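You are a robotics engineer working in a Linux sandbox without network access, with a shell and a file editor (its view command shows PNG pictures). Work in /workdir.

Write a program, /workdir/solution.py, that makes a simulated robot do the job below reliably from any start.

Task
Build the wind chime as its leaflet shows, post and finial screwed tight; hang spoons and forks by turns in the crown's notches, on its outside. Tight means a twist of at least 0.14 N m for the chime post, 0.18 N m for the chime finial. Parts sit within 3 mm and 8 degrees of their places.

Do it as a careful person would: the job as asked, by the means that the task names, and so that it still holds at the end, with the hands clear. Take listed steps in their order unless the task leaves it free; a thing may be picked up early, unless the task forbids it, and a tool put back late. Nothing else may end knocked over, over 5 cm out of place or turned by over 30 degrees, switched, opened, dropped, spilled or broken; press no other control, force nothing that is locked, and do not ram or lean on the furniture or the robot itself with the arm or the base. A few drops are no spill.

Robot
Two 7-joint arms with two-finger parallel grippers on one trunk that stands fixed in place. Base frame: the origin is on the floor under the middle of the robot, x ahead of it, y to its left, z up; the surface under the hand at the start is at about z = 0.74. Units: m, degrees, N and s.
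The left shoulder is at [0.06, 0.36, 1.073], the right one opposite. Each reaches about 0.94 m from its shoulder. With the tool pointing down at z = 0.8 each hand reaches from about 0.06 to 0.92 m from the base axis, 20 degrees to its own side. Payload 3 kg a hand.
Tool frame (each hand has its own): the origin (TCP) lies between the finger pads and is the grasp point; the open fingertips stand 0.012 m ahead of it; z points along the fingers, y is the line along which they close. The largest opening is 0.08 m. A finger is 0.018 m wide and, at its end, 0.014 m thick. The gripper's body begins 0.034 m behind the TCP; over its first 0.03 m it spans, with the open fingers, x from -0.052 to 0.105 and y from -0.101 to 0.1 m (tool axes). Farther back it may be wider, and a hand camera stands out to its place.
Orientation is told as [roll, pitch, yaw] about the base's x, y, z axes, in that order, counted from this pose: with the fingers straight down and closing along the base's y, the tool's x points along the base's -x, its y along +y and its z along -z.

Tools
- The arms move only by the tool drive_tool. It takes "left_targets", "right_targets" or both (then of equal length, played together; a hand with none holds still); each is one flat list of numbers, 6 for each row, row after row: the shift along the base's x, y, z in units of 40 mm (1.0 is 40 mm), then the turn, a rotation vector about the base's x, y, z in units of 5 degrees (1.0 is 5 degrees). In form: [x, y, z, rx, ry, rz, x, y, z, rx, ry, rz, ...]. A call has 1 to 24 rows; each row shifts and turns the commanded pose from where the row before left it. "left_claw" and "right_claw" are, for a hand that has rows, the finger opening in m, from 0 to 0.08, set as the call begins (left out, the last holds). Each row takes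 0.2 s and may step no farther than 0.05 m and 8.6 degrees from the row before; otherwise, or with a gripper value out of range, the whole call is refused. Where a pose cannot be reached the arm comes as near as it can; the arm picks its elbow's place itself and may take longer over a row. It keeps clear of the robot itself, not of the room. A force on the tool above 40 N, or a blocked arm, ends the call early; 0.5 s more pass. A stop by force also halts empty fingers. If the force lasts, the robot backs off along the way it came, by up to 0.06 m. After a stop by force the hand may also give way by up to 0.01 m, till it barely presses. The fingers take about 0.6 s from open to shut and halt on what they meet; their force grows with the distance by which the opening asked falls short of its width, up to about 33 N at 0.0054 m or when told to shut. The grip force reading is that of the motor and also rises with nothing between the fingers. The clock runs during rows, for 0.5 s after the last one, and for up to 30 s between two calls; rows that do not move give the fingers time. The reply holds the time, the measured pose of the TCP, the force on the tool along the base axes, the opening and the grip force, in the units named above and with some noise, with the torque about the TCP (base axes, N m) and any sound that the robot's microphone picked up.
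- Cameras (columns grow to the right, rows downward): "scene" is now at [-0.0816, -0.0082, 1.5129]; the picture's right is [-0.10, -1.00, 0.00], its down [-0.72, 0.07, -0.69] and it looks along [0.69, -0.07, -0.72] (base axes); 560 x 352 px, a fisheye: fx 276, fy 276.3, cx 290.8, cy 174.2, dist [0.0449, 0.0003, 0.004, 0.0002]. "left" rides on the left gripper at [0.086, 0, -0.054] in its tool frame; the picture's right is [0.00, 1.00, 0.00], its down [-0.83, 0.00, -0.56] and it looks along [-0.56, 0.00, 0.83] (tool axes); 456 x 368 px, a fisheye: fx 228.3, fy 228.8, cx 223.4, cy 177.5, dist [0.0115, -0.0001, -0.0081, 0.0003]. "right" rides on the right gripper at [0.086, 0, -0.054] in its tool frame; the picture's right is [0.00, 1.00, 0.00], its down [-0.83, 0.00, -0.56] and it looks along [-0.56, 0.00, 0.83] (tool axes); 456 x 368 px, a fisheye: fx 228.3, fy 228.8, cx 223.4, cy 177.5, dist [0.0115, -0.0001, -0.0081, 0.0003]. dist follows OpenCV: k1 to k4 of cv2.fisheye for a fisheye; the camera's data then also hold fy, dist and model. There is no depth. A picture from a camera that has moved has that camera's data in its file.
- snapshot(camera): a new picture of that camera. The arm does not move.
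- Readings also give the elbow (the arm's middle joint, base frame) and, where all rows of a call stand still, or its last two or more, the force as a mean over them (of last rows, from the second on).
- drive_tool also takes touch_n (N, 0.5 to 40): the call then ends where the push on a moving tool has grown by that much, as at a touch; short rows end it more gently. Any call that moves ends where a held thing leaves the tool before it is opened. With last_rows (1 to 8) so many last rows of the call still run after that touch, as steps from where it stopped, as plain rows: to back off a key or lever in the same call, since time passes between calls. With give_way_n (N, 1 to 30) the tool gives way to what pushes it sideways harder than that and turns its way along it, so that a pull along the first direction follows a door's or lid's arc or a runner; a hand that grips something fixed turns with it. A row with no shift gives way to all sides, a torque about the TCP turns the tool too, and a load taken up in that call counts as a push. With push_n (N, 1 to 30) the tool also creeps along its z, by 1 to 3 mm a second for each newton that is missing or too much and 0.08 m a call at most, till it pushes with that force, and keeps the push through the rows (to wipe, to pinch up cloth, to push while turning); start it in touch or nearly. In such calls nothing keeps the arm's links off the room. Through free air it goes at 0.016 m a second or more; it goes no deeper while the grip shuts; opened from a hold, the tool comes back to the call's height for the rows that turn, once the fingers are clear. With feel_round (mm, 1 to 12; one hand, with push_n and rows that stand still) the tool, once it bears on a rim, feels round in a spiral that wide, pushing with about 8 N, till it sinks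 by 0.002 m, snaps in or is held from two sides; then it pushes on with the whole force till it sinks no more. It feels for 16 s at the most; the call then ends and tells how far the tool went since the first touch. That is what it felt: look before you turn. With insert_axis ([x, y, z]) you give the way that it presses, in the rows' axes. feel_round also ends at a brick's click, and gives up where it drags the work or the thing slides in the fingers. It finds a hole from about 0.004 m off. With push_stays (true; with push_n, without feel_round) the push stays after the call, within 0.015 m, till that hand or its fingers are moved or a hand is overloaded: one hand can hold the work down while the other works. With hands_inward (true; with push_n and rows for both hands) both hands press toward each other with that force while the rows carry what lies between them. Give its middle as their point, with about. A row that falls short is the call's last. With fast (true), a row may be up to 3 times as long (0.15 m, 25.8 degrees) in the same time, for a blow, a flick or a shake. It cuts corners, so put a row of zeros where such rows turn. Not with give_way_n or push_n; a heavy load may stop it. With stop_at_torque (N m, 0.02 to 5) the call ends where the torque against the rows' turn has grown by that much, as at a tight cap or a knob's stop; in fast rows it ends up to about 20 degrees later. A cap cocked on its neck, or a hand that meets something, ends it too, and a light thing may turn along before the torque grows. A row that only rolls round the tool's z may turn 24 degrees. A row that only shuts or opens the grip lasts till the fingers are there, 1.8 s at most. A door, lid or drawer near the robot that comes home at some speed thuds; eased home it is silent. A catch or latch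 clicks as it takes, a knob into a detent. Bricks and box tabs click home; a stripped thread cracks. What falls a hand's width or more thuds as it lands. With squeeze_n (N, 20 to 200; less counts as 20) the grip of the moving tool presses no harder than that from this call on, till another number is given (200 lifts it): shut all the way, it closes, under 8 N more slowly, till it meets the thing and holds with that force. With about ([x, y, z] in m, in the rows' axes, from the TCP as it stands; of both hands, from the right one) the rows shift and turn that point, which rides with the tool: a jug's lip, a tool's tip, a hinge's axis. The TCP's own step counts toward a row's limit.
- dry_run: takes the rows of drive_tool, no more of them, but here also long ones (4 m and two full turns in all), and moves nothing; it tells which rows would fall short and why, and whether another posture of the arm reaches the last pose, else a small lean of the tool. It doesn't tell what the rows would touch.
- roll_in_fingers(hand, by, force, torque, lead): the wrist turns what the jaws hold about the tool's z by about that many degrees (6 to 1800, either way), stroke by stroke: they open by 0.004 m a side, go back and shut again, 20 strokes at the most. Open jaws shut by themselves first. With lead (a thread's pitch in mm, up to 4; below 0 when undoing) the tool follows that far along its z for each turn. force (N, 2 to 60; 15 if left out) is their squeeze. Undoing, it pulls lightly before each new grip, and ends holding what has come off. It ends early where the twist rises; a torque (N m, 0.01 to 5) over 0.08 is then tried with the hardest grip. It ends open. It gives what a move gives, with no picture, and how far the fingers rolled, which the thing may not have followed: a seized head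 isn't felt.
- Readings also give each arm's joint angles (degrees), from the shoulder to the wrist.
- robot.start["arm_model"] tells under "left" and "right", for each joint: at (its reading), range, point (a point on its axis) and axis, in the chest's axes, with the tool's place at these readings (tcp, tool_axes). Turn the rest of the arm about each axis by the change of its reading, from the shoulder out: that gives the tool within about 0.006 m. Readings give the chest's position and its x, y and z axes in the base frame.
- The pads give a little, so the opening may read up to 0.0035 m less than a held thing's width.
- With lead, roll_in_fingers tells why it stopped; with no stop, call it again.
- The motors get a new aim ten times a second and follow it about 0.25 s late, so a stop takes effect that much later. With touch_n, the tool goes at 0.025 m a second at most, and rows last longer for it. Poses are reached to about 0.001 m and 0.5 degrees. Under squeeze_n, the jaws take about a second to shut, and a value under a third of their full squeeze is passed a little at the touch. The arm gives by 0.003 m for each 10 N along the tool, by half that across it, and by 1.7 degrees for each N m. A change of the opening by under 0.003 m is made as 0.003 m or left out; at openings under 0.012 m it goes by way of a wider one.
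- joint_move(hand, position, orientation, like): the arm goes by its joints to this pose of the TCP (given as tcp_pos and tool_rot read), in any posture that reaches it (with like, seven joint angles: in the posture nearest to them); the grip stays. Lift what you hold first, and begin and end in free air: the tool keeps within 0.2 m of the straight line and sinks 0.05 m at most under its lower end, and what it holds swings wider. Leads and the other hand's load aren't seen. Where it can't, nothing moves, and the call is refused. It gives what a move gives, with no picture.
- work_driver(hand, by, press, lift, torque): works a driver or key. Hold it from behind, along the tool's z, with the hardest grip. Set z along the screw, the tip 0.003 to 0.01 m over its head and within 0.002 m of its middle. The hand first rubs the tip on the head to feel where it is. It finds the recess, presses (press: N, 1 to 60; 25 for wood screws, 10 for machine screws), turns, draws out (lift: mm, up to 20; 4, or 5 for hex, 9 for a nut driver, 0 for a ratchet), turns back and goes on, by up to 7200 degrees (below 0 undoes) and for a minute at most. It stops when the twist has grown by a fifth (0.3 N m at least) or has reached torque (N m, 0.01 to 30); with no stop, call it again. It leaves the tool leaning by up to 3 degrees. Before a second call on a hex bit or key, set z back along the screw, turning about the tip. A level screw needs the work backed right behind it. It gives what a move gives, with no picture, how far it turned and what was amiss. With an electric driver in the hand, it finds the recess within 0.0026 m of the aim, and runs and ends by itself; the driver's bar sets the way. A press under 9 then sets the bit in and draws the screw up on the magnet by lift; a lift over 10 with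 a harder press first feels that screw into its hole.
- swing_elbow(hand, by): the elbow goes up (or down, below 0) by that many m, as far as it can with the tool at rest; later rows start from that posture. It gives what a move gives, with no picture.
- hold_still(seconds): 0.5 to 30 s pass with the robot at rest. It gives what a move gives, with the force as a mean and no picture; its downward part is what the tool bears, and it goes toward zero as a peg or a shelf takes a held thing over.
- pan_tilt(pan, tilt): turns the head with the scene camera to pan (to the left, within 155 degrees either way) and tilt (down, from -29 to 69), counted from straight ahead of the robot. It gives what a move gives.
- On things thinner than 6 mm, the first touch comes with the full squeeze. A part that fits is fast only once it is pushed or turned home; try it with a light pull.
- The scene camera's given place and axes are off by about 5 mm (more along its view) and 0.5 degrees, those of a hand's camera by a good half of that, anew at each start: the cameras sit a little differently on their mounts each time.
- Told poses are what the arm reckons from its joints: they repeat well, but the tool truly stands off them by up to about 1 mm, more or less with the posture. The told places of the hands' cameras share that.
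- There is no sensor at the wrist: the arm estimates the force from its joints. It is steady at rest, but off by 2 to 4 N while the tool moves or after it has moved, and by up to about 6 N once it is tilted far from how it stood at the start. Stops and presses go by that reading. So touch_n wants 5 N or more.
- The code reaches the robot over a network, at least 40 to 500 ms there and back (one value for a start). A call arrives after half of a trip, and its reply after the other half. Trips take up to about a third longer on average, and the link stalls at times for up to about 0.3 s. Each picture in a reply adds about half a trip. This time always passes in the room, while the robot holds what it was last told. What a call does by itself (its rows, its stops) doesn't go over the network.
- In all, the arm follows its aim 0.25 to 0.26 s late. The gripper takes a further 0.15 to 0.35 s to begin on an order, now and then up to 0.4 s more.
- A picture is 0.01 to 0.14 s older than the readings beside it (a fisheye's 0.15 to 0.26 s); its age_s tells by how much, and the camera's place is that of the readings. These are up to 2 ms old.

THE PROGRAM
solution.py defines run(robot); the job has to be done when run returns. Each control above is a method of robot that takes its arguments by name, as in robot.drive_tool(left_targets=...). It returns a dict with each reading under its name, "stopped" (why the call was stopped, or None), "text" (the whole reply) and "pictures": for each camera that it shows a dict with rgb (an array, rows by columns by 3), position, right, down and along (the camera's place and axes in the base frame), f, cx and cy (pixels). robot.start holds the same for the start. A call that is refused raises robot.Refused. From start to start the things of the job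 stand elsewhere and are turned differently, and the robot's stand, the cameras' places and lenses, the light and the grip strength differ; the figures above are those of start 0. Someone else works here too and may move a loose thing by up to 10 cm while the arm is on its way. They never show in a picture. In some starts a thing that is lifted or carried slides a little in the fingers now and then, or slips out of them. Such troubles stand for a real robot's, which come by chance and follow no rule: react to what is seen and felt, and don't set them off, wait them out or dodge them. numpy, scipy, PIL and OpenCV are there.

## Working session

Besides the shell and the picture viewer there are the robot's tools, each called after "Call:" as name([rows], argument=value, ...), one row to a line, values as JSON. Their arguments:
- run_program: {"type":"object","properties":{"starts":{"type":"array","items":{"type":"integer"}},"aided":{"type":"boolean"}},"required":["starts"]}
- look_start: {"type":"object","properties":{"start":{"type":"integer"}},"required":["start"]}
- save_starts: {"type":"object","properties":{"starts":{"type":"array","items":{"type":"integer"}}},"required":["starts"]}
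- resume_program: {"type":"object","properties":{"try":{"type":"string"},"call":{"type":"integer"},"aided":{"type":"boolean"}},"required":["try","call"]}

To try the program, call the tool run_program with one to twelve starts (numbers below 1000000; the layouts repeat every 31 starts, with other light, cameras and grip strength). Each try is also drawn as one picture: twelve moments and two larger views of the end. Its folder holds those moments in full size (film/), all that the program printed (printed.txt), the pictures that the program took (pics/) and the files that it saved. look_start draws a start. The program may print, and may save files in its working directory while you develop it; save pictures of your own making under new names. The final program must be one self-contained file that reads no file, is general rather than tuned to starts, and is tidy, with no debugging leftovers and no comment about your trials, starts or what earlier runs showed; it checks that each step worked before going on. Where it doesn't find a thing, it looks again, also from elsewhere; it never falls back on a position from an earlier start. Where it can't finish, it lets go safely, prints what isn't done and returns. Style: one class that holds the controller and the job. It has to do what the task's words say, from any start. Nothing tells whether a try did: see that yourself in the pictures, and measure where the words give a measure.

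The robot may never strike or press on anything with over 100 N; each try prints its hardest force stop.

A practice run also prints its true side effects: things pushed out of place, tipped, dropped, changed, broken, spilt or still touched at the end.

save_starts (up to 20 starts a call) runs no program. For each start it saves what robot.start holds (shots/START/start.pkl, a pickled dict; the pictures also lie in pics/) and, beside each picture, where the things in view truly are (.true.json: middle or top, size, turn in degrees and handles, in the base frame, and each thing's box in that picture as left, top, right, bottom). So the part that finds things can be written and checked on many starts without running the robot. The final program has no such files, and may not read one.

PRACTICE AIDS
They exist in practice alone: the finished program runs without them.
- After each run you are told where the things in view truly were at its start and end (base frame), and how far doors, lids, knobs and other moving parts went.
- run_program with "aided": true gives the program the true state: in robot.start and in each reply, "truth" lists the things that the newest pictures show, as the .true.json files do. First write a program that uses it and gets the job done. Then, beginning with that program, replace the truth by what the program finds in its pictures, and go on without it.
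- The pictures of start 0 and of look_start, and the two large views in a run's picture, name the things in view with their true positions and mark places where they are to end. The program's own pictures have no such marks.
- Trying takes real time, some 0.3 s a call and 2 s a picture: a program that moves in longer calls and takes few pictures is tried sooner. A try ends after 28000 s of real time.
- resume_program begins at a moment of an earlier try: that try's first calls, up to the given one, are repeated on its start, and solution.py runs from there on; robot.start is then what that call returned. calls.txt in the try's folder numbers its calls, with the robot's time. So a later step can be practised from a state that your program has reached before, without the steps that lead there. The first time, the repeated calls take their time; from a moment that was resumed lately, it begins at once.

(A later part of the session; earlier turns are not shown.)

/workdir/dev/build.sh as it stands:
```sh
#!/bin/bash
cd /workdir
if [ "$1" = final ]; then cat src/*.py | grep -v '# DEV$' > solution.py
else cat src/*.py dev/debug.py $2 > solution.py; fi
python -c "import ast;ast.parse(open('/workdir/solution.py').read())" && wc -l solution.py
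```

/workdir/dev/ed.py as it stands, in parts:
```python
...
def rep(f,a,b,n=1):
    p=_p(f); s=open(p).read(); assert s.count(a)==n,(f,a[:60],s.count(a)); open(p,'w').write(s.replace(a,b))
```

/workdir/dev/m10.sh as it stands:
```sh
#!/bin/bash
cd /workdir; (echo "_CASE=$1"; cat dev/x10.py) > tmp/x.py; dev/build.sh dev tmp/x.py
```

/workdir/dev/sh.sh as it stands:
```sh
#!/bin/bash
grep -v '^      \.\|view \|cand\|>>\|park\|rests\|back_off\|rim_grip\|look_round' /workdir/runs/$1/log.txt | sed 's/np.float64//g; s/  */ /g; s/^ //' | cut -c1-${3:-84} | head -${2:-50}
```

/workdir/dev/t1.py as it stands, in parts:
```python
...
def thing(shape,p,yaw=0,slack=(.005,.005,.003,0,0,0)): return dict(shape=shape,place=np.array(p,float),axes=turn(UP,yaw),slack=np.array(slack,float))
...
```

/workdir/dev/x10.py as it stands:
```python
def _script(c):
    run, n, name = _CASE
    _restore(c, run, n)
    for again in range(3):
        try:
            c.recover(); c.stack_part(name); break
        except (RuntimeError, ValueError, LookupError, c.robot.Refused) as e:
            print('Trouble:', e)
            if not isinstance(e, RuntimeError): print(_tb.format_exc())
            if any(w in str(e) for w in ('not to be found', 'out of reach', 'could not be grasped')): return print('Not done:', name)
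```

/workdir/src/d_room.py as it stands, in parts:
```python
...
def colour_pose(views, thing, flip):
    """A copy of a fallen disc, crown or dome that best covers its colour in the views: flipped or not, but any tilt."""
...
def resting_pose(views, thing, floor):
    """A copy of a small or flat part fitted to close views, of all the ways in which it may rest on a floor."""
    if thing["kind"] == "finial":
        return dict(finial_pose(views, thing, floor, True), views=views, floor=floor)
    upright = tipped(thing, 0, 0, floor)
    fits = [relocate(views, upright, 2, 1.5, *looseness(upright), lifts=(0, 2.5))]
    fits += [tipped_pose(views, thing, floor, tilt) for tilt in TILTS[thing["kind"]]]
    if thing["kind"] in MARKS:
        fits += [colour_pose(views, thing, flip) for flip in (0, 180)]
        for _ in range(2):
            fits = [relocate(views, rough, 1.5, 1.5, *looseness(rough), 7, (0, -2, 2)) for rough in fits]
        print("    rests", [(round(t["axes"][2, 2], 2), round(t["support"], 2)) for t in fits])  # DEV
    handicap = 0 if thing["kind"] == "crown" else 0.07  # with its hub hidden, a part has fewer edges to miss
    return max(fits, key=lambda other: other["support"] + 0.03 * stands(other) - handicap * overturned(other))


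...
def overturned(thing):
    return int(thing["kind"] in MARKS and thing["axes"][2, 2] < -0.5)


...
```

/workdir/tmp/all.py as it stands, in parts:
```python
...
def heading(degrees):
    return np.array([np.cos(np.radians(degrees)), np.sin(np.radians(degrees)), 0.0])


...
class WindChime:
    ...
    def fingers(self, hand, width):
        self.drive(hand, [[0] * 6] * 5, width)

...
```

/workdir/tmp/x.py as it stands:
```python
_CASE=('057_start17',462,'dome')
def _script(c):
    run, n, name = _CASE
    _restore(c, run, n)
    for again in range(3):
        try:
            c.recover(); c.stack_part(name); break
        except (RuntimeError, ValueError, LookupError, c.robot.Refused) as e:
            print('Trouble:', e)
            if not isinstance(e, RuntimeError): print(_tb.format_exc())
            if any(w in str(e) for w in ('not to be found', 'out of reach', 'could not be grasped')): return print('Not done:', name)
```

```bash
cd /workdir; dev/m10.sh "('057_start8',420,'crown')"; sed -n 520,1009p src/f_job.py
```

```text
2470 solution.py
                held["place"] = held["place"] + (depth + 0.0015) * UP @ self.pose("left")[1]
            self.shift("left", (aim[2] - self.in_hand("left")["place"][2]) * UP)
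        self.shift("left", 0.03 * UP)
        raise RuntimeError(f"the {held['name']} does not go on")

    def thread(self, name, height, length):
        """Puts a part's bore over the stud or the post's tip; gives the tip and the hand's attitude."""
        yaw = self.take_part(name, height)
        tip = self.sight_tip(yaw, height, length)
        attitude = self.upright(yaw)
        self.move("left", tip + 0.02 * UP, attitude, self.held["left"]["place"])
        return self.peck(tip, attitude, 0, 0.0009 * np.array(LATTICE)), attitude

    def set_on_thread(self, name, height, length):
        """Stands the post or the finial on the first turn of its thread."""
        tip = self.thread(name, height, length)[0]
        self.shift("left", (tip[2] - 0.015 - self.in_hand("left")["place"][2]) * UP, pace=0.001, touch_n=5)
        print("  sunk", (tip - self.in_hand("left")["place"]) * 1000)  # DEV
        if tip[2] - self.in_hand("left")["place"][2] > 0.0125:
            self.shift("left", 0.03 * UP)
            raise RuntimeError(f"the {name} misses its thread")
        self.release("left")
        self.shift("left", -0.05 * self.pose("left")[1][:, 2])
        self.build_in(name)

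    def build_in(self, name):
        """Counts a part as sitting on its seat."""
        yaw = bearing(self.things[name]["axes"][:, 0])
        self.things[name] = new_thing(name.split()[0], point_of(self.things["foot"], SEATS[name] * MM), yaw)
        if name not in self.built:
            self.built.append(name)

    def find_on_post(self, hand, name):
        """Looks for a part at its seat and where it may catch above; tells whether it is on the chime."""
        foot, kind = self.things["foot"], name.split()[0]
        yaw = self.outward(hand, foot["place"])
        self.hover(hand, point_of(foot, POST_TOP + 0.03) - 0.05 * heading(yaw), (yaw, 0), 0.08)
        view = self.look(hand)
        if not self.chime_in_place(view):
            self.search(hand, "foot")
            raise RuntimeError("the chime has been moved")
        foot, seat = self.things["foot"], SEATS[name] * MM
        fits = [refit([view], guess, 1, 3, 0.5 * (kind == "post"), looseness(guess)[1], (5, 4, 3, 2, 2))
                for height in (seat, POST_TOP - LEDGE, POST_TOP)[:1 if kind == "post" else 3]
                for guess in upright_guesses(kind, point_of(foot, height))]
        merits = [part["support"] + 0.5 * min(tint(view, part), 0.4) for part in fits]
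        part, there = fits[np.argmax(merits)], max(merits) > 0.57
        print("  seat", name, ((part["place"] - point_of(foot, seat)) * 1000).round(1), round(part["support"], 2), np.round(merits, 2)[:6])  # DEV
        if name in self.built:
            self.built.remove(name)
        if there:
            self.things[name] = part
            if part["place"][2] < point_of(foot, seat + 0.012)[2]:
                self.build_in(name)
        return there

    def stack_part(self, name):
        """Slides a part down the post to its seat."""
        if name in self.built:
            return
        seat = STACK[name] * MM
        tip, attitude = self.thread(name, POST_TOP, min(POST_TOP - seat, 0.06))
        offsets = [0.0007 * way + 0.0004 * k * heading(30) for k in (0, 1, -1) for way in LATTICE[:19]]
        self.peck(tip, attitude, LEDGE, offsets)
        drop = self.in_hand("left")["place"][2] - (tip[2] - POST_TOP + seat) - 0.002
        way = min(drop, self.pose("left")[0][2] - tip[2] + 0.028)
        self.shift("left", -way * UP, pace=0.004, touch_n=10)
        if drop - way > 0.06:
            self.lower_aslant(name, seat + TABLE + 0.025, attitude[0] - 75)
        else:
            self.lost.append(("left", self.release("left")))
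            self.shift("left", (tip[2] + 0.03 - self.pose("left")[0][2]) * UP)
        self.find_lost()
        if name not in self.built:
            raise RuntimeError(f"the {name} is not on its seat")

    def lower_aslant(self, name, lowest, yaw):
        """Tips the hand aside of the post, round the part in its fingers, and takes that down."""
        hand, attitude = "left", (yaw, 58)
        part = self.in_hand(hand)
        tcp, tool = self.pose(hand)
        pivot = point_of(part, min(part["shape"]["profile"][:, 1].max() - 0.0025, (tcp - part["place"])[2]))
        self.lost.append((hand, self.let_go(hand)))
        self.move(hand, pivot, attitude, (pivot - tcp) @ tool, spin=3, squeeze_n=20)
        (tcp, tool), boxes = self.pose(hand), hand_boxes(0.04)
        points, way = self.obstacles(["post", name]), 0
        while way < part["place"][2] - lowest and self.room(hand, boxes, tcp - way * UP, tool, points) > 0.008:
            way += 0.005
        self.shift(hand, -way * UP, pace=0.005, touch_n=12)
        self.fingers(hand, 0.04)
        self.shift(hand, 0.03 * UP - 0.07 * heading(yaw), pace=0.02, squeeze_n=200)

    # ------------------------------------------------------------ screwing

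    def straddle(self, height):
        """Brings the open fingers down round what stands on the chime's axis at a height."""
        foot = self.things["foot"]
        attitude = self.outward("left", foot["place"]), 0
        if self.askew("left") > 35:
            self.park("left")
        self.travel("left", point_of(foot, height + 0.045), attitude, 0.045)
        if not self.settle("left", point_of(foot, height), attitude, pace=0.005, touch_n=7):
            raise RuntimeError("something is in the way over the chime")

    def roll(self, name, degrees, **options):
        """Screws down what is between the fingers; gives the reason if that stopped early."""
        self.reading = self.robot.roll_in_fingers(hand="left", by=degrees, force=15, lead=1.25, **options)
        if "nothing" in (self.reading["stopped"] or ""):
            self.lost.append(("left", name))
            raise RuntimeError(f"the {name} is not between the fingers")
        return self.reading["stopped"] or ""

    def fit_post(self):
        """Stands the post on the stud, screws it down by its shaft and tightens it."""
        if "post" not in self.built:
            self.set_on_thread("post", STUD_TOP, 0)
        self.straddle(POST_TOP - 0.012)
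        self.roll("post", 1150)
        self.shift("left", 0.05 * UP)
        self.tighten_post()

    def tighten_post(self):
        """Turns the post by its thick socket, from the side, till the twist is felt or the fingers slip round it.

        The arm feels this twist only roughly; the finial's, which the post has to bear too, is felt more closely.
        """
        hand, lean, point = "left", -72, np.array([0, 0, 0.004])
        if self.askew(hand) > 35:
            self.park(hand)
        socket = point_of(self.things["foot"], 0.053)
        boxes, points = hand_boxes(0.04), self.obstacles(["foot", "post"])

        def room(first):
            return min(self.room(hand, boxes, socket + out * (heading(yaw) + 0.3 * UP), stance(yaw, lean), points)
                       for yaw in (first, first - 20, first - 40) for out in (0, 0.03, 0.07))

        first = max(self.outward(hand, socket) - np.arange(105, 170, 8), key=lambda yaw: min(room(yaw), 0.015))
        last = first - 40
        self.hover(hand, socket + 0.11 * heading(first) + 0.3 * UP, (first, 0), 0.04)
        self.move(hand, socket + 0.09 * heading(first) + 0.15 * UP, (first, lean))
        self.move(hand, socket + 0.06 * heading(first) + 0.02 * UP, (first, lean))
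        if not self.chime_in_place(self.look(hand)):
            self.lost.append((hand, "post"))
            raise RuntimeError("the chime is not where it was")
        twists = []
        while len(twists) < 2 or (len(twists) < 4 and max(twists) < 0.16):
            if not self.settle(hand, socket, (first, lean), point, pace=0.005, touch_n=9):
                raise RuntimeError("something is in the way of the post's socket")
            self.fingers(hand, 0)
            if abs(self.width(hand) - 0.0245) > 0.003:
                raise RuntimeError("the fingers miss the post's socket")
            self.move(hand, socket, (last, lean), point, spin=2)
            loaded = self.twist(hand)
            self.fingers(hand, 0.04)
            twists.append(loaded - self.twist(hand))
            print("twist", twists[-1])  # DEV
        self.move(hand, socket + 0.07 * heading(last) + 0.03 * UP, (last, lean))
        view = self.look(hand)
        self.move(hand, socket + 0.1 * heading(last) + 0.2 * UP, (last, lean))
        self.move(hand, socket + 0.11 * heading(first) + 0.3 * UP, (first, 0))
        if not self.chime_in_place(view):
            self.lost.append((hand, "post"))
            raise RuntimeError("the chime is not where it was")
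        if self.post_gap(view) > 0.0015:
            raise RuntimeError("the post does not go down its thread")

    def post_gap(self, view):
        """Sees how far the post stands above its seat."""
        seat = point_of(relocate([view], self.things["foot"], 2, 0.1), SEATS["post"] * MM)
        fits = [refit([view], new_thing("post", seat + gap * MM * UP), 0.7, 1, reaches=(2, 1.5, 1.5))
                for gap in (0, 2, 4)]
        print("  post", [(round((t["place"][2] - seat[2]) * 1000, 1), round(t["support"], 2)) for t in fits])  # DEV
        return max(fits, key=lambda post: post["support"])["place"][2] - seat[2]

    def fit_finial(self):
        """Sets the finial on the post and screws it tight."""
        seat = SEATS["finial"] * MM
        if "finial" not in self.built:
            self.set_on_thread("finial", POST_TOP, 0.012)
        self.straddle(seat + 0.018)
        for _ in range(3):
            if self.roll("finial", 1080):
                break
        self.shift("left", 0.05 * UP)
        if self.finial_gap() > 0.0035:
            raise RuntimeError("the finial does not go down its thread")
        self.straddle(seat + 0.012)
        if not any("rose" in self.roll("finial", 180, torque=0.2) for _ in range(3)):
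            raise RuntimeError("the finial does not get tight")
        self.shift("left", 0.05 * UP)
        self.park("left")

    def finial_gap(self):
        """Sees how far the finial stands above its seat."""
        seat = point_of(self.things["foot"], STACK["finial"] * MM)
        window = colour_window(self.look("left"), "brass", seat + 0.016 * UP)
        fits = [(overlap([window], new_thing("finial", seat + gap * UP)), gap) for gap in np.arange(-3, 13) * MM]
        print("  gap", max(fits))  # DEV
        return max(fits)[1]

    # ------------------------------------------------------------ hanging the cutlery

    def count_notches(self):
        """Sees how the crown is turned, and gives the spoons every other notch and the forks those between."""
        if not self.find_on_post("right", "crown") or "crown" not in self.built:
            raise RuntimeError("the crown is not to be seen")
        first = self.outward("right", self.things["foot"]["place"]) - 112.5
        first += wrap(bearing(self.things["crown"]["axes"][:, 0]) - first, 45)
        self.notches = {name: first + 45 * k for name, k in zip(SLOTS, (1, 3, 5, 7, 0, 2, 4, 6))}

    def hung_at(self, name):
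        """A spoon or fork as it hangs in its notch."""
        crown, yaw = self.things["crown"], self.notches[name]
        drift = wrap(bearing(crown["axes"][:, 0]) - yaw, 45)
        self.notches = {other: notch + drift for other, notch in self.notches.items()}
        return new_thing(name.split()[0], crown["place"] - 0.0745 * heading(yaw + drift) + 0.035 * UP, yaw + drift)

    def piece_grip(self, name, piece):
        """A grip of the right hand on a spoon's or fork's handle: lengthwise, or across it if it has fallen."""
        yaw, lean = attitude_along(piece)
        options = [(yaw + wound, lean + more) for wound in (0, 360) for more in (0, 4, 8, 12, 18, 24)]
        shifts = [np.zeros(3)]
        if "fallen" in piece:
            options = [(yaw + 180 * k, lean) for k in range(-1, 4) for lean in range(-40, 25, 8)]
            shifts = [MM * piece["axes"] @ (x, 0, z) for z in (-6, -13, -20) for x in (0, 4, -4)]
        boxes = hand_boxes(opening_for(piece))
        for shift in shifts:
            grip = self.best_grip("right", [grasp_point(piece) + shift], boxes, options, [name])
            if grip:
                return grip[0], grip[1] + shift
        return None

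    def pick_up(self, name):
        """Picks up a fallen spoon or fork by its handle; if it lies badly for that, lays it elsewhere."""
        if self.misses[name] % 2 or not self.piece_grip(name, self.things[name]):
            return self.fetch(name, self.things["foot"]["place"])
        self.misses[name] += 1
        self.grasp("right", name, lambda piece: self.piece_grip(name, piece))
        self.draw_out("right")
        self.misses[name] = 0

    def unhook(self, name):
        """Takes a spoon or fork off the crown, or off its rail and along that out of the rack."""
        hand, rack = "right", self.things["rack"]
        self.grasp(hand, name, lambda piece: self.piece_grip(name, piece))
        self.racked.discard(name)
        self.shift(hand, 0.016 * UP, pace=0.004)
        self.shift(hand, -0.022 * heading(self.attitude(hand)[0]), pace=0.005)
        self.shift(hand, 0.04 * UP, pace=0.02)
        (tcp, tool), along = self.pose(hand), rack["axes"][:, 1]
        end = tcp + (0.16 - (tcp - rack["place"]) @ along) * along
        if inside(rack, tcp) > 0 and self.reaches(hand, end, tool):
            if self.room(hand, self.boxes(hand, 0.015), end, tool, self.obstacles()) > 0.008:
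                self.move(hand, end)

    def hand_over(self, giver, taker, attitude):
        """Passes a thing to the other hand; the left takes a spoon or fork by its end, the right by its handle."""
        piece, tool, views = without(self.in_hand(giver), "grip"), stance(*attitude), [self.look(giver)]
        if taker == "left" and piece["kind"] in ENDS:
            piece["grip"] = ENDS[piece["kind"]]
        aside = SIDE[taker] * 0.08 * heading(ACROSS)
        self.travel(taker, grasp_point(piece) - 0.08 * tool[:, 2] + aside, attitude, opening_for(piece))
        for offset in ((0, 0.08, -0.05), (0, 0, -0.04)):
            self.move(taker, grasp_point(piece) + tool @ offset, attitude)
            views.append(self.look(taker))
        seen = relocate(views[1:], held_pose(views, piece), 1.5, 1.5, 2, 2, 7)
        print("  passed", ((grasp_point(seen) - grasp_point(piece)) * 1000).round(1), rotation_vector(seen["axes"] @ piece["axes"].T).round(1), round(seen["support"], 2))  # DEV
        piece = seen if seen["support"] > 0.35 else piece
        if self.settle(taker, grasp_point(piece), pace=0.004, touch_n=8):
            self.fingers(taker, 0)
        if self.holds(taker, piece):
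            del self.held[giver]
            self.note_held(taker, piece)
        empty = giver if taker in self.held else taker
        self.fingers(empty, min(self.width(empty) + 0.03, 0.08))
        self.shift(empty, -0.08 * self.pose(empty)[1][:, 2], pace=0.02)
        self.shift(empty, SIDE[empty] * 0.08 * heading(ACROSS), pace=0.03)
        if empty == taker:
            raise RuntimeError(f"the {taker} hand misses the {piece['name']}")

    def regrip(self):
        """Has the left hand hold a spoon or fork by its end while the right takes it more nearly lengthwise."""
        if "right" in self.held:
            slant = righting_lean(self.held["right"])
            spread = max(75 - abs(slant), 70 if slant > 0 else 34)
            self.travel("right", MEETING, (ACROSS - 180, -spread / 2) if slant > 0 else (ACROSS, spread / 2))
            self.hand_over("right", "left", (ACROSS - 180, spread / 2))
        held = self.held["left"]
        self.move("left", MEETING, (ACROSS - 180, min(righting_lean(held) % 360 / 2, 60)), held["place"])
        yaw, lean = attitude_along(self.in_hand("left"))
        self.hand_over("left", "right", (wrap(yaw), np.clip(lean, -60, 60)))
        self.park("left")

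    def held_lengthwise(self):
        """Tells whether the right hand holds a spoon or fork so that it can hang it on the crown."""
        held = self.held.get("right")
        return held is not None and "grip" not in held and held["axes"][1, 1] > 0 and -5 < righting_lean(held) < 30

    def facing(self, piece):
        """The yaw at which the right hand faces a hanging spoon or fork."""
        yaw, now = bearing(piece["axes"][:, 0]), self.attitude("right")[0]
        middle = now if abs(wrap(yaw - now)) < 20 else self.outward("right", piece["place"]) + 45
        return middle + wrap(yaw - middle)

    def face_hook(self, goal, out, rise, aside=0.0):
        """The pose of the right hand that holds its spoon or fork out from and above a goal."""
        held = self.held["right"]
        attitude = self.facing(goal), np.clip(righting_lean(held), 0, 26)
        return goal["place"] - stance(*attitude) @ held["place"] + goal["axes"] @ (-out, aside, rise), attitude

    def carry_round(self, goal):
        """Carries the held spoon or fork round the crown toward a goal, so that it would not fall far."""
        crown = self.things["crown"]["place"]
        middle = self.outward("right", crown) + 45
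        first = middle + wrap(bearing(crown - self.pose("right")[0]) - middle)
        last = middle + wrap(self.facing(goal) - middle)
        for yaw in np.linspace(first, last, int(abs(last - first) / 40) + 2):
            swing = turn(UP, yaw - last)
            passed = dict(goal, place=crown + swing @ (goal["place"] - crown), axes=swing @ goal["axes"])
            self.hover("right", *self.face_hook(passed, 0.035, 0.025))

    def sight_notch(self, name):
        """Looks twice at the crown on the way to a notch; gives the spoon or fork as it is to hang there."""
        hand, views = "right", []
        inward = np.sign(wrap(self.notches[name] - self.outward(hand, self.things["foot"]["place"])))
        for go, offsets in ((self.hover, (0.028, 0.025, 0.03 * inward)), (self.move, (0.021, 0.021))):
            go(hand, *self.face_hook(self.hung_at(name), *offsets))
            views.append(self.look(hand))
            crown = dict(self.things["crown"], behind=[self.things["bead 2"], self.things["dome"]])
            for step, count in ((2.5, 7), (4, 37)):
                crown = relocate(views, crown, step, 1, 0.3, 4, count, spins=(0, -9, 9, -18, 18))
                if crown["support"] > 0.45:
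                    break
            print("  crown", crown["place"], round(bearing(crown["axes"][:, 0]), 1), round(crown["support"], 2))  # DEV
            if crown["support"] < 0.34:
                self.lost.append((hand, "crown"))
                raise RuntimeError("the crown is not where it was")
            self.things["crown"] = dict(crown, place=at_height(crown["place"], self.things["crown"]["place"][2]))
        return self.hung_at(name)

    def hook_on(self, goal):
        """Lowers the held spoon or fork till its hook is down over an edge, and lets go."""
        hand = "right"
        self.check_held(hand)
        attitude, hook = self.face_hook(goal, 0, 0)[1], point_of(self.held[hand], -0.03)
        for way in LATTICE[:7]:
            aim = point_of(goal, -0.03) + 0.019 * UP + 0.002 * goal["axes"] @ way
            self.settle(hand, aim, attitude, hook, pace=0.005)
            self.shift(hand, -0.02 * UP, pace=0.002, touch_n=5)
            print("  hook", (self.in_hand(hand)["place"] - goal["place"]) @ goal["axes"] * 1000)  # DEV
            short = self.in_hand(hand)["place"][2] - goal["place"][2]
            if short < 0.003:
                self.release(hand)
                self.shift(hand, 0.03 * UP - 0.01 * heading(attitude[0]))
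                return
            self.shift(hand, (0.019 - short) * UP)
        raise RuntimeError(f"the {self.held[hand]['name']} does not hook on")

    def seen_hanging(self, name, goal):
        """Tells whether the right hand sees a spoon or fork hang about as in a goal, and notes its place."""
        view = self.look("right")
        piece = max((relocate([view], dict(goal, place=goal["place"] + rise * UP), 2.5, 1.5, 3, 3, 7)
                     for rise in (0, 0.005)), key=lambda thing: thing["support"])
        ray, facing = piece["place"] - view["eye"], goal["axes"][:, 0]
        piece["place"] = piece["place"] + ray * ((goal["place"] - piece["place"]) @ facing) / (ray @ facing)
        print("  hung", (piece["place"] - goal["place"]) @ goal["axes"] * 1000, piece["axes"][:, 2], round(piece["support"], 2))  # DEV
        there = likeness([view], piece) > 0.7
        if there:
            self.things[name] = piece
        return there

    def hang(self, name):
        """Hooks a spoon or fork into its notch."""
        if name in self.racked:
            self.return_rack()
        for _ in range(8):
            if self.held_lengthwise():
                break
            if self.held:
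                self.regrip()
            else:
                (self.pick_up if "fallen" in self.things[name] else self.unhook)(name)
        else:
            raise RuntimeError(f"the {name} stays askew in the fingers")
        self.carry_round(self.hung_at(name))
        goal = self.sight_notch(name)
        self.hook_on(goal)
        if not self.seen_hanging(name, goal):
            self.lost.append(("right", name))
            raise RuntimeError(f"the {name} does not hang on the crown")
        _, aside, above = (point_of(self.things[name], -0.03) - point_of(goal, -0.03)) @ goal["axes"]
        if abs(aside) > 0.0027 or above > 0.0035:
            raise RuntimeError(f"the {name} is not down in its notch")
        self.built.append(name)

    def find_hanging(self, name):
        """Tells whether a spoon or fork that has left the fingers hangs on the crown or on its rail."""
        for goal in (self.hung_at(name), in_rack(self.things["rack"], name)):
            yaw = self.facing(goal)
            self.hover("right", goal["place"] + 0.035 * UP - 0.015 * heading(yaw), (yaw, 0), 0.05)
            if self.seen_hanging(name, goal):
                return True
        return False

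    # ------------------------------------------------------------ the whole job

    def find_lost(self):
        """Looks for what has left the fingers or was not in its place."""
        while self.lost:
            hand, name = self.lost[-1]
            if name in SLOTS:
                found = "laid" not in self.things[name] and self.find_hanging(name)
            else:
                near = name in self.built or apart(self.things[name]["place"], self.things["foot"]["place"]) < 0.02
                found = name in SEATS and near and self.find_on_post(hand, name)
            if not found:
                self.search(hand, name)
            self.lost.pop()

    def back_off(self, hand):
        """Takes a hand a little away from whatever it is near."""
        if hand in self.held and self.held[hand]["kind"] == "foot":
            self.lost.append((hand, self.release(hand)))
        if hand in self.held:
            self.shift(hand, 0.03 * UP, pace=0.005, touch_n=10)
            return
        for _ in range(3):
            (tcp, tool), width = self.pose(hand), np.clip(self.width(hand), 0.04, 0.08)
            if self.headroom(hand, hand_boxes(width), tcp, tool, self.obstacles()) > 0.015:
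                return
            self.fingers(hand, width)
            self.shift(hand, -0.05 * tool[:, 2], pace=0.005, touch_n=10, squeeze_n=200)

    def recover(self):
        """After a mishap: takes the hands clear, sets down a part that is still held, and looks for what is lost."""
        for hand in SIDE:
            with contextlib.suppress(RuntimeError):
                self.back_off(hand)
        for hand in sorted(SIDE, key=lambda other: other in self.held):
            held = self.held.get(hand)
            if held and ("grip" in held or not (held["name"] in ("post", "tube") or self.held_lengthwise())):
                with contextlib.suppress(RuntimeError):
                    self.put_down(hand, self.things["foot"]["place"])
            self.park(hand)
        self.find_lost()

    def leave_off(self):
        """Puts down or hangs back what the hands still hold, and takes them clear."""
        self.lost.clear()
        self.recover()
        if self.held_lengthwise():
            goal = in_rack(self.things["rack"], self.held["right"]["name"])
            self.hover("right", *self.face_hook(goal, 0.018, 0.021))
            self.hook_on(goal)
        for hand in SIDE:
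            if hand in self.held:
                self.put_down(hand, self.things["foot"]["place"])
        self.return_rack()
        for hand in SIDE:
            self.park(hand)

    def attempt(self, step, *arguments):
        """Tries a step up to seven times; tells whether it worked."""
        for again in range(7):
            try:
                if again:
                    self.recover()
                step(*arguments)
                return True
            except (RuntimeError, ValueError, LookupError, self.robot.Refused) as trouble:
                print("Trouble:", trouble)
                if not isinstance(trouble, RuntimeError): print(__import__("traceback").format_exc())  # DEV
        return False

    def run(self):
        steps = [("find the parts", self.survey), ("place the foot", self.place_foot),
                 ("screw on the post", self.fit_post),
                 *((f"put on the {name}", self.stack_part, name) for name in list(STACK)[:-1]),
                 ("screw on the finial", self.fit_finial),
                 ("find the notches", self.count_notches), *((f"hang {name}", self.hang, name) for name in SLOTS),
                 ("put back the rack", self.return_rack), ("take the hand clear", self.park, "right")]
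        while steps and self.attempt(*steps[0][1:]):
            steps.pop(0)
        if steps:
            self.attempt(self.leave_off)
            print("Not done:", ", ".join(step[0] for step in steps))


def run(robot):
    WindChime(robot).run()
```

Call:
resume_program(try="057_start8", call=420, aided=true)

```text
start 8: the program ran to its end; ended at 958 s after 77 calls; force stops 0; side effects: none; picture: runs/061_start8/film.png
truly, at the start (base frame, m): chime foot middle [0.771, -0.024, 0.757], turned -60.0 degrees; clapper disc middle [0.592, 0.292, 0.756], turned 14.0 degrees; copper tube middle [0.775, 0.315, 0.783], turned -90.0 degrees; chime bead middle [0.688, 0.401, 0.75], turned 133.0 degrees; copper crown middle [0.8, 0.19, 0.757], turned -90.0 degrees; chime bead middle [0.618, 0.428, 0.75], turned 60.0 degrees; chime dome middle [0.67, 0.165, 0.761], turned -90.0 degrees; chime spoon middle [0.733, -0.225, 0.831], turned -109.0 degrees; chime fork middle [0.799, -0.277, 0.831], turned -109.0 degrees; chime spoon middle [0.715, -0.276, 0.831], turned -109.0 degrees; chime fork middle [0.782, -0.328, 0.831], turned -109.0 degrees; chime spoon middle [0.698, -0.327, 0.831], turned -109.0 degrees; chime fork middle [0.764, -0.379, 0.831], turned -109.0 degrees; chime spoon middle [0.68, -0.378, 0.831], turned -109.0 degrees; chime fork middle [0.746, -0.43, 0.831], turned -109.0 degrees; chime post middle [0.845, 0.315, 0.864], turned -90.0 degrees
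truly, at the end (base frame, m): chime foot middle [0.6, 0.002, 0.757], turned -90.0 degrees; clapper disc middle [0.6, 0.001, 0.82], turned -38.0 degrees; copper tube middle [0.6, 0.001, 0.863], turned -170.0 degrees; chime bead middle [0.6, 0.001, 0.908], turned 162.0 degrees; copper crown middle [0.601, 0.002, 0.927], turned -169.0 degrees; chime bead middle [0.618, 0.428, 0.75], turned 60.0 degrees; chime dome middle [0.683, 0.164, 0.761], turned -89.0 degrees; chime spoon middle [0.733, -0.225, 0.831], turned -109.0 degrees; chime fork middle [0.799, -0.277, 0.831], turned -109.0 degrees; chime spoon middle [0.715, -0.276, 0.831], turned -109.0 degrees; chime fork middle [0.782, -0.328, 0.831], turned -109.0 degrees; chime spoon middle [0.698, -0.327, 0.831], turned -109.0 degrees; chime fork middle [0.764, -0.379, 0.831], turned -109.0 degrees; chime spoon middle [0.68, -0.378, 0.831], turned -109.0 degrees; chime fork middle [0.746, -0.43, 0.831], turned -109.0 degrees; chime post middle [0.6, 0.002, 0.878], turned -150.0 degrees

END cpu 55
```

```bash
cd /workdir; dev/sh.sh 061_start8 30 100; dev/m10.sh "('057_start2',214,'disc')"
```

```text
#0 recover
#5 find_lost
#5 search left crown
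#37 stack_part crown
#37 thread crown 0.255 0.06
#37 take_part crown 0.255
#37 make_room crown . [0.6006, 0.0013, 0.7401]
#37 study crown
study crown [0.6687 0.0438 0.781 ] 32 36 0.57
#46 grasp left crown .
#46 close_in left crown .
#46 study crown left
close crown [0.6684 0.0439 0.781 ] [0.495 0.309 0.812] 0.61
close crown [0.6686 0.0439 0.7811] [0.497 0.309 0.811] 0.63
close crown [0.6686 0.0438 0.7812] [0.498 0.309 0.81 ] 0.63
#54 shut left crown
#56 carry_near left (-33.56,0.01414)
#58 check_held left
held [ 0.4 0. -0.2] [-0.3 -0.1 0. ] 0.57
#59 sight_tip -33.56 0.255 0.06
tip [0.6002 0.0015 0.738 ] 0.63
#64 check_held left 0.0015
held [0. 0. 0.] [-0.1 -0.1 -0. ] 0.59
#66 peck [0.6002, 0.0015, 0.9951] (-33.56,-0.1893) 0 [[0.0, 0.0, 0.0], [0.0009, 0.0, 0.0], [0.0005, 
peck 0 [0. 0.] [ 0.5 0.1 -6.5] [-0.8, 2.3, 0.4] False
#68 peck [0.6007, 0.0013, 0.9951] (-33.56,-0.1893) 0.0115 ([0.0, 0.0, 0.0],[0.0007, 0.0, 0.0],[0.000
peck 0.0115 [0. 0.] [ -0.3 0.1 -17.6] [-0.3, 0.6, -2.6] False
#71 release left
#73 find_lost
#73 find_on_post left crown
2470 solution.py
```

Call:
resume_program(try="057_start2", call=214, aided=true)

```text
start 2: the program ran to its end; ended at 469 s after 23 calls; force stops 0; side effects: none; picture: runs/062_start2/film.png
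truly, at the start (base frame, m): chime foot middle [0.774, -0.035, 0.757], turned 63.0 degrees; clapper disc middle [0.654, 0.303, 0.756], turned -107.0 degrees; copper tube middle [0.825, 0.315, 0.783], turned -90.0 degrees; chime bead middle [0.768, 0.315, 0.758], turned -90.0 degrees; copper crown middle [0.85, 0.19, 0.757], turned -90.0 degrees; chime bead middle [0.718, 0.391, 0.75], turned -24.0 degrees; chime dome middle [0.735, 0.197, 0.761], turned -2.0 degrees; chime spoon middle [0.709, -0.187, 0.831], turned -88.0 degrees; chime fork middle [0.79, -0.212, 0.831], turned -88.0 degrees; chime spoon middle [0.71, -0.241, 0.831], turned -88.0 degrees; chime fork middle [0.791, -0.266, 0.831], turned -88.0 degrees; chime spoon middle [0.712, -0.295, 0.831], turned -88.0 degrees; chime fork middle [0.793, -0.32, 0.831], turned -88.0 degrees; chime spoon middle [0.714, -0.349, 0.831], turned -88.0 degrees; chime fork middle [0.795, -0.374, 0.831], turned -88.0 degrees; chime post middle [0.895, 0.315, 0.864], turned -90.0 degrees
truly, at the end (base frame, m): chime foot middle [0.645, -0.012, 0.757], turned 47.0 degrees; clapper disc middle [0.679, 0.039, 0.758], turned -135.0 degrees; copper tube middle [0.825, 0.315, 0.783], turned -90.0 degrees; chime bead middle [0.768, 0.315, 0.758], turned -90.0 degrees; copper crown middle [0.85, 0.19, 0.757], turned -90.0 degrees; chime bead middle [0.718, 0.391, 0.75], turned -24.0 degrees; chime dome middle [0.735, 0.197, 0.761], turned -2.0 degrees; chime spoon middle [0.709, -0.187, 0.831], turned -88.0 degrees; chime fork middle [0.79, -0.212, 0.831], turned -88.0 degrees; chime spoon middle [0.71, -0.241, 0.831], turned -88.0 degrees; chime fork middle [0.791, -0.266, 0.831], turned -88.0 degrees; chime spoon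 middle [0.712, -0.295, 0.831], turned -88.0 degrees; chime fork middle [0.793, -0.32, 0.831], turned -88.0 degrees; chime spoon middle [0.714, -0.349, 0.831], turned -88.0 degrees; chime fork middle [0.795, -0.374, 0.831], turned -88.0 degrees; chime post middle [0.645, -0.012, 0.878], turned -122.0 degrees
Trouble: the disc is out of reach
Not done: disc

END cpu 8
```

```bash
cd /workdir; grep -v '^      \.\|view \|>>' runs/062_start2/log.txt | sed 's/np.float64//g; s/  */ /g; s/^ //' | cut -c1-150 | head -40; ls runs/062_start2/pics | head -20
```

```text
#0 recover
#0 back_off left
#2 back_off right
#2 park left
#5 park right
#5 find_lost
#5 search left disc
rests [((0.96), 0.66), ((0.96), 0.66), ((0.96), 0.66), ((-0.96), 0.72)]
cand disc [0.678 0.034 0.74 ] 0.85 0.66 [0.14 0.22 0.96]
#12 stack_part disc
#12 thread disc 0.255 0.06
#12 take_part disc 0.255
#12 make_room disc . [0.6462, -0.0118, 0.7404]
#12 study disc
#12 look_round left [0.6787, 0.0384, 0.8302]
rests [((0.97), 0.65), ((0.97), 0.65), ((0.97), 0.65), ((-0.97), 0.73)]
study disc [0.6787 0.0371 0.7549] -126 166 0.73
#21 make_room disc . [0.6462, -0.0118, 0.7404]
#21 study disc
#21 lay_aside disc [0.6462, -0.0118, 0.7404]
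#21 study disc
#21 rim_grip .
#21 fetch disc [0.6462, -0.0118, 0.7404]
#21 pinch_ways disc
#21 clear_rack disc
Trouble: the disc is out of reach
Not done: disc
252_left.json
252_left.png
253_right.json
253_right.png
261_left.json
261_left.png
265_left.json
265_left.png
269_left.json
269_left.png
272_left.json
272_left.png
275_left.json
275_left.png
```

```bash
cd /workdir; grep -n "MARKS\|overturned" src/*.py | cut -c1-170; sed -n '/^def crown_marks/,$p' src/c_shapes.py
```

```text
src/c_shapes.py:107:MARKS = {"crown": crown_marks(), "disc": round_marks((20, 1.5, 1), (33, 1.5, 1), (39.5, 1.5, 1), (44, 1.5, -1)),
src/d_room.py:35:    marks, weights = map(np.array, zip(*MARKS[thing["kind"]]))
src/d_room.py:66:    if thing["kind"] in MARKS:
src/d_room.py:72:    return max(fits, key=lambda other: other["support"] + 0.03 * stands(other) - handicap * overturned(other))
src/d_room.py:133:def overturned(thing):
src/d_room.py:134:    return int(thing["kind"] in MARKS and thing["axes"][2, 2] < -0.5)
src/d_room.py:288:    """Grips on the rim of an overturned crown or dome, with the hand's yaws; the disc is too wide for the fingers."""
src/d_room.py:291:        if overturned(thing) and abs(thing["axes"][2] @ side) < 0.27:
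src/d_room.py:298:    if overturned(thing) and thing["kind"] != "dome":
src/e_robot.py:350:            elif fallen and kind in MARKS:
src/f_job.py:315:        """A grip of the right hand on the rim of an overturned part; notes with the part where that is."""
src/f_job.py:325:        """Lifts an overturned part by its rim with the right hand; the left takes its hub and sets it down upright."""
src/f_job.py:340:        if overturned(self.things[name]) or not self.aside_grip(self.things[name], [name]):
src/f_job.py:466:            self.shift("left", 0.03 * (part["axes"][:, 2] if name in MARKS else UP))
def crown_marks():
    """Points along the spokes and the rim, and in the gaps between, each with a weight."""
    ends = 75.8 * np.array([heading(a + 22.5) for a in range(0, 361, 45)])
    sides = np.linspace(ends[:-1], ends[1:], 6)[:-1]
    points = [*np.linspace(0.2 * ends[1:], 0.9 * ends[1:], 6) + 1.5 * UP, *sides + 2 * UP, *sides[[0, 1, 4]] + 11 * UP]
    gaps = [(r * heading(a) + 1.5 * UP, -1) for r in (35, 48) for a in range(0, 360, 45)]
    return [(point, 1) for point in np.vstack(points)] + 3 * gaps


def round_marks(*circles):
    """Points on circles of some radius and height, each with its circle's weight."""
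    return [(r * heading(a) + z * UP, weight) for r, z, weight in circles for a in range(0, 360, 20)]


def cutlery(lower):
    """A hanging spoon or fork from the top of its handle down; its hook points along x."""
    handle = [(2.4, -84), (2.8, -58), (4.2, -40), (6.5, -22), (7.4, -14), (7, -4), (4.5, 0)]
    wires = slab(mirrored(lower + handle), np.zeros(3), (0, 1, 0), UP, 2.3)
    wires[:, :2, 0] += np.interp(wires[:, :2, 2], [-0.084, -0.058], [0.008, 0])
    return wires


def rack():
    parts = [block((0, 0, 5), (150, 258, 10))]
    for x in (-40, 40):
        parts.append(slab(mirrored([(119, 120), (119, 132.5)]), np.array([x, 0, 0]), (0, 1, 0), UP, 2.5))
        parts += [block((x, y, 73), (16, 10, 126)) for y in (-124, 124)]
    return np.vstack(parts)


BALL = [(8, 0), (10.2, 2.5), (11.3, 5), (12, 10), (11.3, 15), (10.2, 17.3), (8, 19.6)]
SHAPES = {
    "foot": dict(profile=lathe((68, 0), (68, 5.5), (65, 8.5), (12, 22), (4, 22), (4, 34)), colour="iron",
                 rings=[(8, (10, 62, 1), (74, 86, -1))]),
    "post": dict(profile=lathe((12.2, 0), (12.2, 28.5), (7.7, 35), (7.7, 50), (3.7, 50), (3.7, 233)), colour="brass",
                 rings=[(z, (0, 3.5, 1), (16, 24, -1)) for z in (20, 45, 90, 140, 190)], half=(0.1165, 0.004)),
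    "disc": dict(profile=lathe((41.6, 0), (41.6, 3), (11.8, 3), (11.8, 15.8), bore=True), colour="copper",
                 rings=[(5, (0, 38, 1), (47, 58, -1))]),
    "tube": dict(profile=lathe((7.8, 0), (7.8, 70), bore=True), colour="copper",
                 rings=[(z, (0, 5, 1), (16, 24, -1)) for z in (12, 35, 60)], half=(0.035, 0.008)),
    "bead": dict(profile=lathe(*BALL, bore=True), colour="teal", rings=[(10, (0, 9, 1), (18, 26, -0.7))]),
    "crown": dict(profile=lathe((11.8, 0), (11.8, 18), bore=True), wires=crown_rim(), colour="copper",
                  rings=[(9, (67, 77, 1), (0, 10, 0.4), (84, 95, -1), (30, 58, -0.4))]),
    "dome": dict(profile=lathe((29.5, 0), (29.5, 1.2), (26.5, 7.5), (19.6, 12.8), (9.8, 15.5), (9.8, 26), bore=True),
                 colour="silver", rings=[(12, (0, 24, 1), (36, 46, -1))]),
    "finial": dict(profile=lathe((8.6, 0), (8.6, 3), (13, 4.6), (13, 14.6), (5, 17.5), (7.3, 24.5), (1.2, 33)),
                   colour="brass", rings=[(10, (0, 11, 1), (24, 32, -1))]),
    "peg": dict(profile=lathe((3.5, 0), (3.5, 16))),
    "board": dict(wires=block((0, 0, 4), (300, 250, 8)), colour="wood", half=(0.15, 0.125)),
    "rack": dict(wires=rack(), colour="wood", half=(0.075, 0.129)),
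    "spoon": dict(wires=cutlery([(4, -136), (10, -129), (13.5, -114), (10.5, -99), (3, -92)]), colour="silver",
                  half=(0.068, 0.005)),
    "fork": dict(wires=cutlery([(9.5, -136), (10.5, -116), (9.5, -100), (3, -91)]), colour="brass",
                 half=(0.068, 0.005)),
}

# Height of the grasp point over a thing's base, and the thing's width there.
GRIPS = {"foot": (37.5, 8), "post": (210, 7.8), "disc": (20.5, 24), "tube": (63, 16), "bead": (13.5, 23.5),
         "crown": (20, 23), "dome": (29, 20), "finial": (11, 26), "spoon": (-6, 14), "fork": (-6, 14)}
# Other grasp points and widths: the bowl or the tines, and further places along a spoon or fork.
ENDS = {"spoon": (MM * np.array([8, 0, -114]), 0.027), "fork": (MM * np.array([8, 0, -116]), 0.021)}
PINCHES = [(MM * np.array([x, 0, z]), width * MM) for x, z, width in ((0, -16, 14), (0, -45, 8), (4, -70, 5))]
# Tilts at which a part may come to rest after a fall.
TILTS = {"disc": [22], "dome": [25, 132], "crown": [], "bead": [60, 90], "finial": [38, 90, 118]}
# Where the parts that may land upside down show their colour (weight 1), and where they don't (-1).
MARKS = {"crown": crown_marks(), "disc": round_marks((20, 1.5, 1), (33, 1.5, 1), (39.5, 1.5, 1), (44, 1.5, -1)),
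         "dome": round_marks((27, 1, 1), (18, 8, 1), (8, 18, 1), (33, 0, -1))}
# What goes on the post, with the height of its base over the foot's.
STACK = {"disc": 72, "tube": 88, "bead 1": 158, "crown": 178, "bead 2": 196, "dome": 216, "finial": 242}
SEATS = {"post": 22, **STACK}
STUD_TOP, POST_TOP = 0.034, 0.255
# How far the post's ledge lies under its tip, and the finial's knurl over its base.
LEDGE, KNURL = 0.0115, 0.01
# Places round a guess, a step apart, the nearest first.
LATTICE = sorted((a * heading(0) + b * heading(60) for a in range(-3, 4) for b in range(-3, 4) if abs(a + b) < 4),
                 key=lambda place: (round(place @ place), -place[0]))
# In the rack's axes: a place between two spoons at which its rail can be held, and the tops of the handles.
RAIL = MM * np.array([-40, 13.5, 134])
SLOTS = {f"{kind} {k + 1}": MM * np.array([x, y - 54 * k, 158])
         for kind, x, y in (("spoon", -44.5, 94.5), ("fork", 35.5, 67.5)) for k in range(4)}
```

```bash
cd /workdir; sed -n '/^def colour_plan/,/^def oblong_candidates/p' src/b_see.py; grep -n "silver" src/*.py | cut -c1-160
```

```text
def colour_plan(views, colour, points):
    """Sums over the views how much a grid of points has the colour, and how often it is seen."""
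    seen = [in_sight(view, points).astype(np.float32) for view in views]
    shown = [sample(colour_map(view, colour), project(view, points)) for view in views]
    return np.sum(np.multiply(seen, shown), axis=0), np.sum(seen, axis=0)


def peaks(score, size, count):
    found = np.argwhere((score == ndimage.maximum_filter(score, size)) & (score > 0.12))
    return sorted(map(tuple, found), key=lambda index: -score[index])[:count]


def round_candidates(views, shape, low, high, count):
    """Places between two corners where the colours lie as a round part's would."""
    step, border = 0.003, 0.1
    grid = ground_grid(np.subtract(low, border), np.add(high, border), step)
    radius = np.hypot(*np.mgrid[-32:33, -32:33]) * step / MM
    score = 0
    for z, *rings in shape["rings"]:
        total, seen = colour_plan(views, shape["colour"], grid + (TABLE + 0.004 + z * MM) * UP)
        for inner, outer, weight in rings:
            kernel = ((radius >= inner) & (radius <= outer)).astype(np.float32)
            kernel /= kernel.sum()
            score = score + weight * cv2.filter2D(total, -1, kernel) / (cv2.filter2D(seen, -1, kernel) + 0.3)
    score = score * ((grid[..., :2] >= low) & (grid[..., :2] <= high)).all(-1) / len(shape["rings"])
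    return [(grid[index], score[index]) for index in peaks(score, 9, count)]


def oblong_candidates(views, shape, low, high, count):
src/b_see.py:208:            "silver": [u + v - 0.08, 0.36 - u, u + 0.1, green + 0.3],
src/c_shapes.py:86:                 colour="silver", rings=[(12, (0, 24, 1), (36, 46, -1))]),
src/c_shapes.py:92:    "spoon": dict(wires=cutlery([(4, -136), (10, -129), (13.5, -114), (10.5, -99), (3, -92)]), colour="silver",
```

```bash
cd /workdir/dev; python - <<'E'
from ed import rep
rep('d_room.py','''        fits += [colour_pose(views, thing, flip) for flip in (0, 180)]
''','''        fits += [colour_pose(views, thing, flip) for flip in ((0,) if thing["kind"] == "disc" else (0, 180))]
''')
rep('d_room.py','''with the hand's yaws; the disc is too wide for the fingers."""
    sides = [heading(a) for a in {"crown": range(0, 360, 45), "dome": range(0, 180, 12)}.get(thing["kind"], ())]
''','''with the hand's yaws."""
    sides = [heading(a) for a in (range(0, 360, 45) if thing["kind"] == "crown" else range(0, 180, 12))]
''')
rep('d_room.py','''    if overturned(thing) and thing["kind"] != "dome":''','''    if overturned(thing) and thing["kind"] == "crown":''')
rep('c_shapes.py','''# Where the parts that may land upside down show their colour (weight 1), and where they don't (-1).''','''# Where the flat parts show their colour (weight 1), and where they don't (-1).''')
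E
cd ..; sed -n '/^def make_view/,/^def colour_plan/p' src/b_see.py | sed -n 1,200p | grep -n "" | sed -n '1,30p;135,200p' | cut -c1-150; cat dev/r.py | head -40; grep "rests" runs/061_start8/log.txt | sed 's/np.float64//g' | cut -c1-120; ls runs/060_start17/pics | tail -30 | grep png | tr '\n' ' '
```

```text
1:def make_view(picture, tcp, tool, width, mount, cloth=None):
2:    view = {key: picture[key] for key in ("f", "fy", "cx", "cy", "dist")}
3:    view["rgb"] = cv2.GaussianBlur(picture["rgb"].astype(np.float32), (0, 0), 0.6)
4:    view.update(tcp=tcp, tool=tool, width=width, colours={})
5:    view["cloth"] = cloth_colour(view).astype(np.float32) if cloth is None else cloth
6:    return mount_view(view, mount)
7:
8:
9:def mount_view(view, mount):
10:    view["eye"] = view["tcp"] + view["tool"] @ mount[0]
11:    view["axes"] = mount[1] @ view["tool"].T
12:    return view
13:
14:
15:def project(view, points):
16:    x, y, z = np.moveaxis((points - view["eye"]) @ view["axes"].T, -1, 0)
17:    r = np.hypot(x, y) + 1e-12
18:    t = np.arctan2(r, z)
19:    k, s = view["dist"], np.minimum(t, 1.3) ** 2
20:    scale = t * (1 + s * (k[0] + s * (k[1] + s * (k[2] + s * k[3])))) / r
21:    return np.stack([view["cx"] + view["f"] * x * scale, view["cy"] + view["fy"] * y * scale], -1)
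22:
23:
24:def sample(image, pixels):
25:    """Interpolates a picture at an array of pixels with two leading axes."""
26:    pixels = pixels.astype(np.float32)
27:    return cv2.remap(image, pixels[..., 0], pixels[..., 1], cv2.INTER_LINEAR,
28:                     borderMode=cv2.BORDER_REPLICATE)
29:
30:
135:    return np.linalg.norm(a - b, axis=-1) / np.sqrt(np.linalg.norm(a + b, axis=-1) + 60)
136:
137:
138:def edge_pull(view, thing, reach):
139:    """For each edge point: its place, pixels per metre across it, offset to the edge, weight."""
140:    points, pixels, normals = outline(view, thing)
141:    if len(points) < 3:
142:        return np.zeros((0, 3)), np.zeros((0, 3)), np.zeros(0), np.zeros(0)
143:    offsets = np.arange(-np.ceil(reach * 2) - 2, np.ceil(reach * 2) + 3) / 2
144:    strength = edge_strength(view, pixels, normals, offsets)
145:    left, middle, right = strength[:, :-2], strength[:, 1:-1], strength[:, 2:]
146:    peak = (middle >= left) & (middle > right)
147:    where = offsets[1:-1] + 0.25 * (right - left) / np.maximum(2 * middle - left - right, 1e-6)
148:    merit = peak * middle / (middle + 0.8) * np.clip(1 - (where / (reach + 0.5)) ** 2, 0, 1) ** 2
149:    best = np.arange(len(points)), merit.argmax(1)
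150:    gain = np.stack([((project(view, points + 1e-4 * e) - pixels) * normals).sum(1) for e in np.eye(3)], 1)
151:    return points, gain * 1e4, np.where(merit[best] > 0, where[best], 0), merit[best]
152:
153:
154:def slack_of(shift, rise, tilt=0.0, spin=0.0):
155:    """How far a thing may be off, in mm and degrees, as columns of shifts and turns along the base axes."""
156:    return np.diag([shift * MM, shift * MM, rise * MM, *np.radians([tilt, tilt, spin])])
157:
158:
159:def fit(views, things, reaches, mount=None):
160:    """Moves the things within their slack, and the camera's mount if given, till their outlines lie on the edges."""
161:    slack = linalg.block_diag(*[thing["slack"] for thing in things], slack_of(4, 4, 0.5, 0.5) * bool(mount))
162:    moved = np.zeros(len(slack))
163:    for reach in reaches:
164:        matrix, target = np.eye(len(slack)), -moved
165:        for k, thing in enumerate(things):
166:            merits = []
167:            for view in views:
168:                points, gain, offset, merit = edge_pull(view, thing, reach)
169:                rows = np.zeros((len(points), len(slack)))
170:                rows[:, 6 * k:6 * k + 6] = np.c_[gain, np.cross(points - thing["place"], gain)]
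171:                rows[:, -6:] = -np.c_[gain @ view["tool"], np.cross(points - view["eye"], gain) @ view["tool"]]
172:                rows = rows @ slack
173:                weight = merit * 150 / (len(points) + 50)
174:                matrix += rows.T @ (rows * weight[:, None])
175:                target = target + rows.T @ (weight * offset)
176:                merits.append(merit)
177:            merits = np.concatenate(merits)
178:            thing["support"] = float(merits.sum() / max(len(merits), 15))
179:        change = np.linalg.solve(matrix, target)
180:        moved += change
181:        change = (slack @ change).reshape(-1, 2, 3)
182:        for thing, (shift, spin) in zip(things, change):
183:            thing["place"] = thing["place"] + shift
184:            thing["axes"] = cv2.Rodrigues(spin)[0] @ thing["axes"]
185:        if mount:
186:            mount[:] = mount[0] + change[-1, 0], mount[1] @ cv2.Rodrigues(change[-1, 1])[0].T
187:            for view in views:
188:                mount_view(view, mount)
189:
190:
191:# ---------------------------------------------------------------- searching
192:
193:def colour_map(view, colour):
194:    """How much each pixel looks like one of the job's materials, from 0 to 1."""
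195:    if colour not in view["colours"]:
196:        red, green, blue = np.moveaxis(np.log(view["rgb"] + 4) - view["cloth"], -1, 0)
197:        u, v = red - green, blue - green
198:        margins = {
199:            "cloth": [0.11 - np.abs(u), 0.13 - np.abs(v), green + 0.9],
200:            "wood": [u - 0.14, 0.46 - u, -0.11 - v, v + 0.45, green],
from v import *
def views(run):
    L=sum((pickle.load(open(f,'rb')) for f in sorted(glob.glob(f'/workdir/runs/{run}/views*.pkl'))),[])
    for r in L:
        for t in list(r['things'].values())+list(r['held'].values()): t['shape']=SHAPES[t['kind'].split("'")[0]]
    return L
def mk(r,mount=None):
    v=make_view(r['pic'],r['tcp'],r['tool'],r['width'],mount or r['mount'],r['cloth']); v['raw']=r['pic']['rgb']; return v
def tru(r,n): return [t for t in r['truth'] or [] if n in t['name']]
def raw(r,k=1): return cv2.resize(np.ascontiguousarray(r['pic']['rgb'][::-1,::-1,::-1]),None,fx=k,fy=k)
    rests [((1.0), 0.29), ((0.81), 0.58), ((-0.82), 0.48)]
    rests [((1.0), 0.25), ((0.74), 0.31), ((-0.79), 0.42)]
    rests [((1.0), 0.24), ((0.75), 0.29), ((-0.7), 0.25)]
    rests [((1.0), 0.28), ((0.77), 0.3), ((-0.73), 0.27)]
    rests [((1.0), 0.23), ((0.66), 0.28), ((-0.78), 0.28)]
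    rests [((1.0), 0.18), ((0.69), 0.27), ((-0.72), 0.29)]
    rests [((1.0), 0.23), ((0.78), 0.28), ((-0.79), 0.4)]
    rests [((1.0), 0.32), ((0.82), 0.39), ((-0.8), 0.38)]
    rests [((1.0), 0.34), ((0.88), 0.37), ((-0.82), 0.4)]
    rests [((1.0), 0.36), ((0.8), 0.46), ((-0.83), 0.4)]
    rests [((1.0), 0.3), ((0.76), 0.37), ((-0.81), 0.49)]
    rests [((1.0), 0.18), ((0.81), 0.57), ((-0.8), 0.35)]
551_right.png 554_right.png 563_left.png 566_left.png 569_left.png 575_right.png 585_right.png 588_left.png 590_left.png 596_left.png 599_left.png 602_left.png 611_right.png 615_right.png 618_right.png 
```

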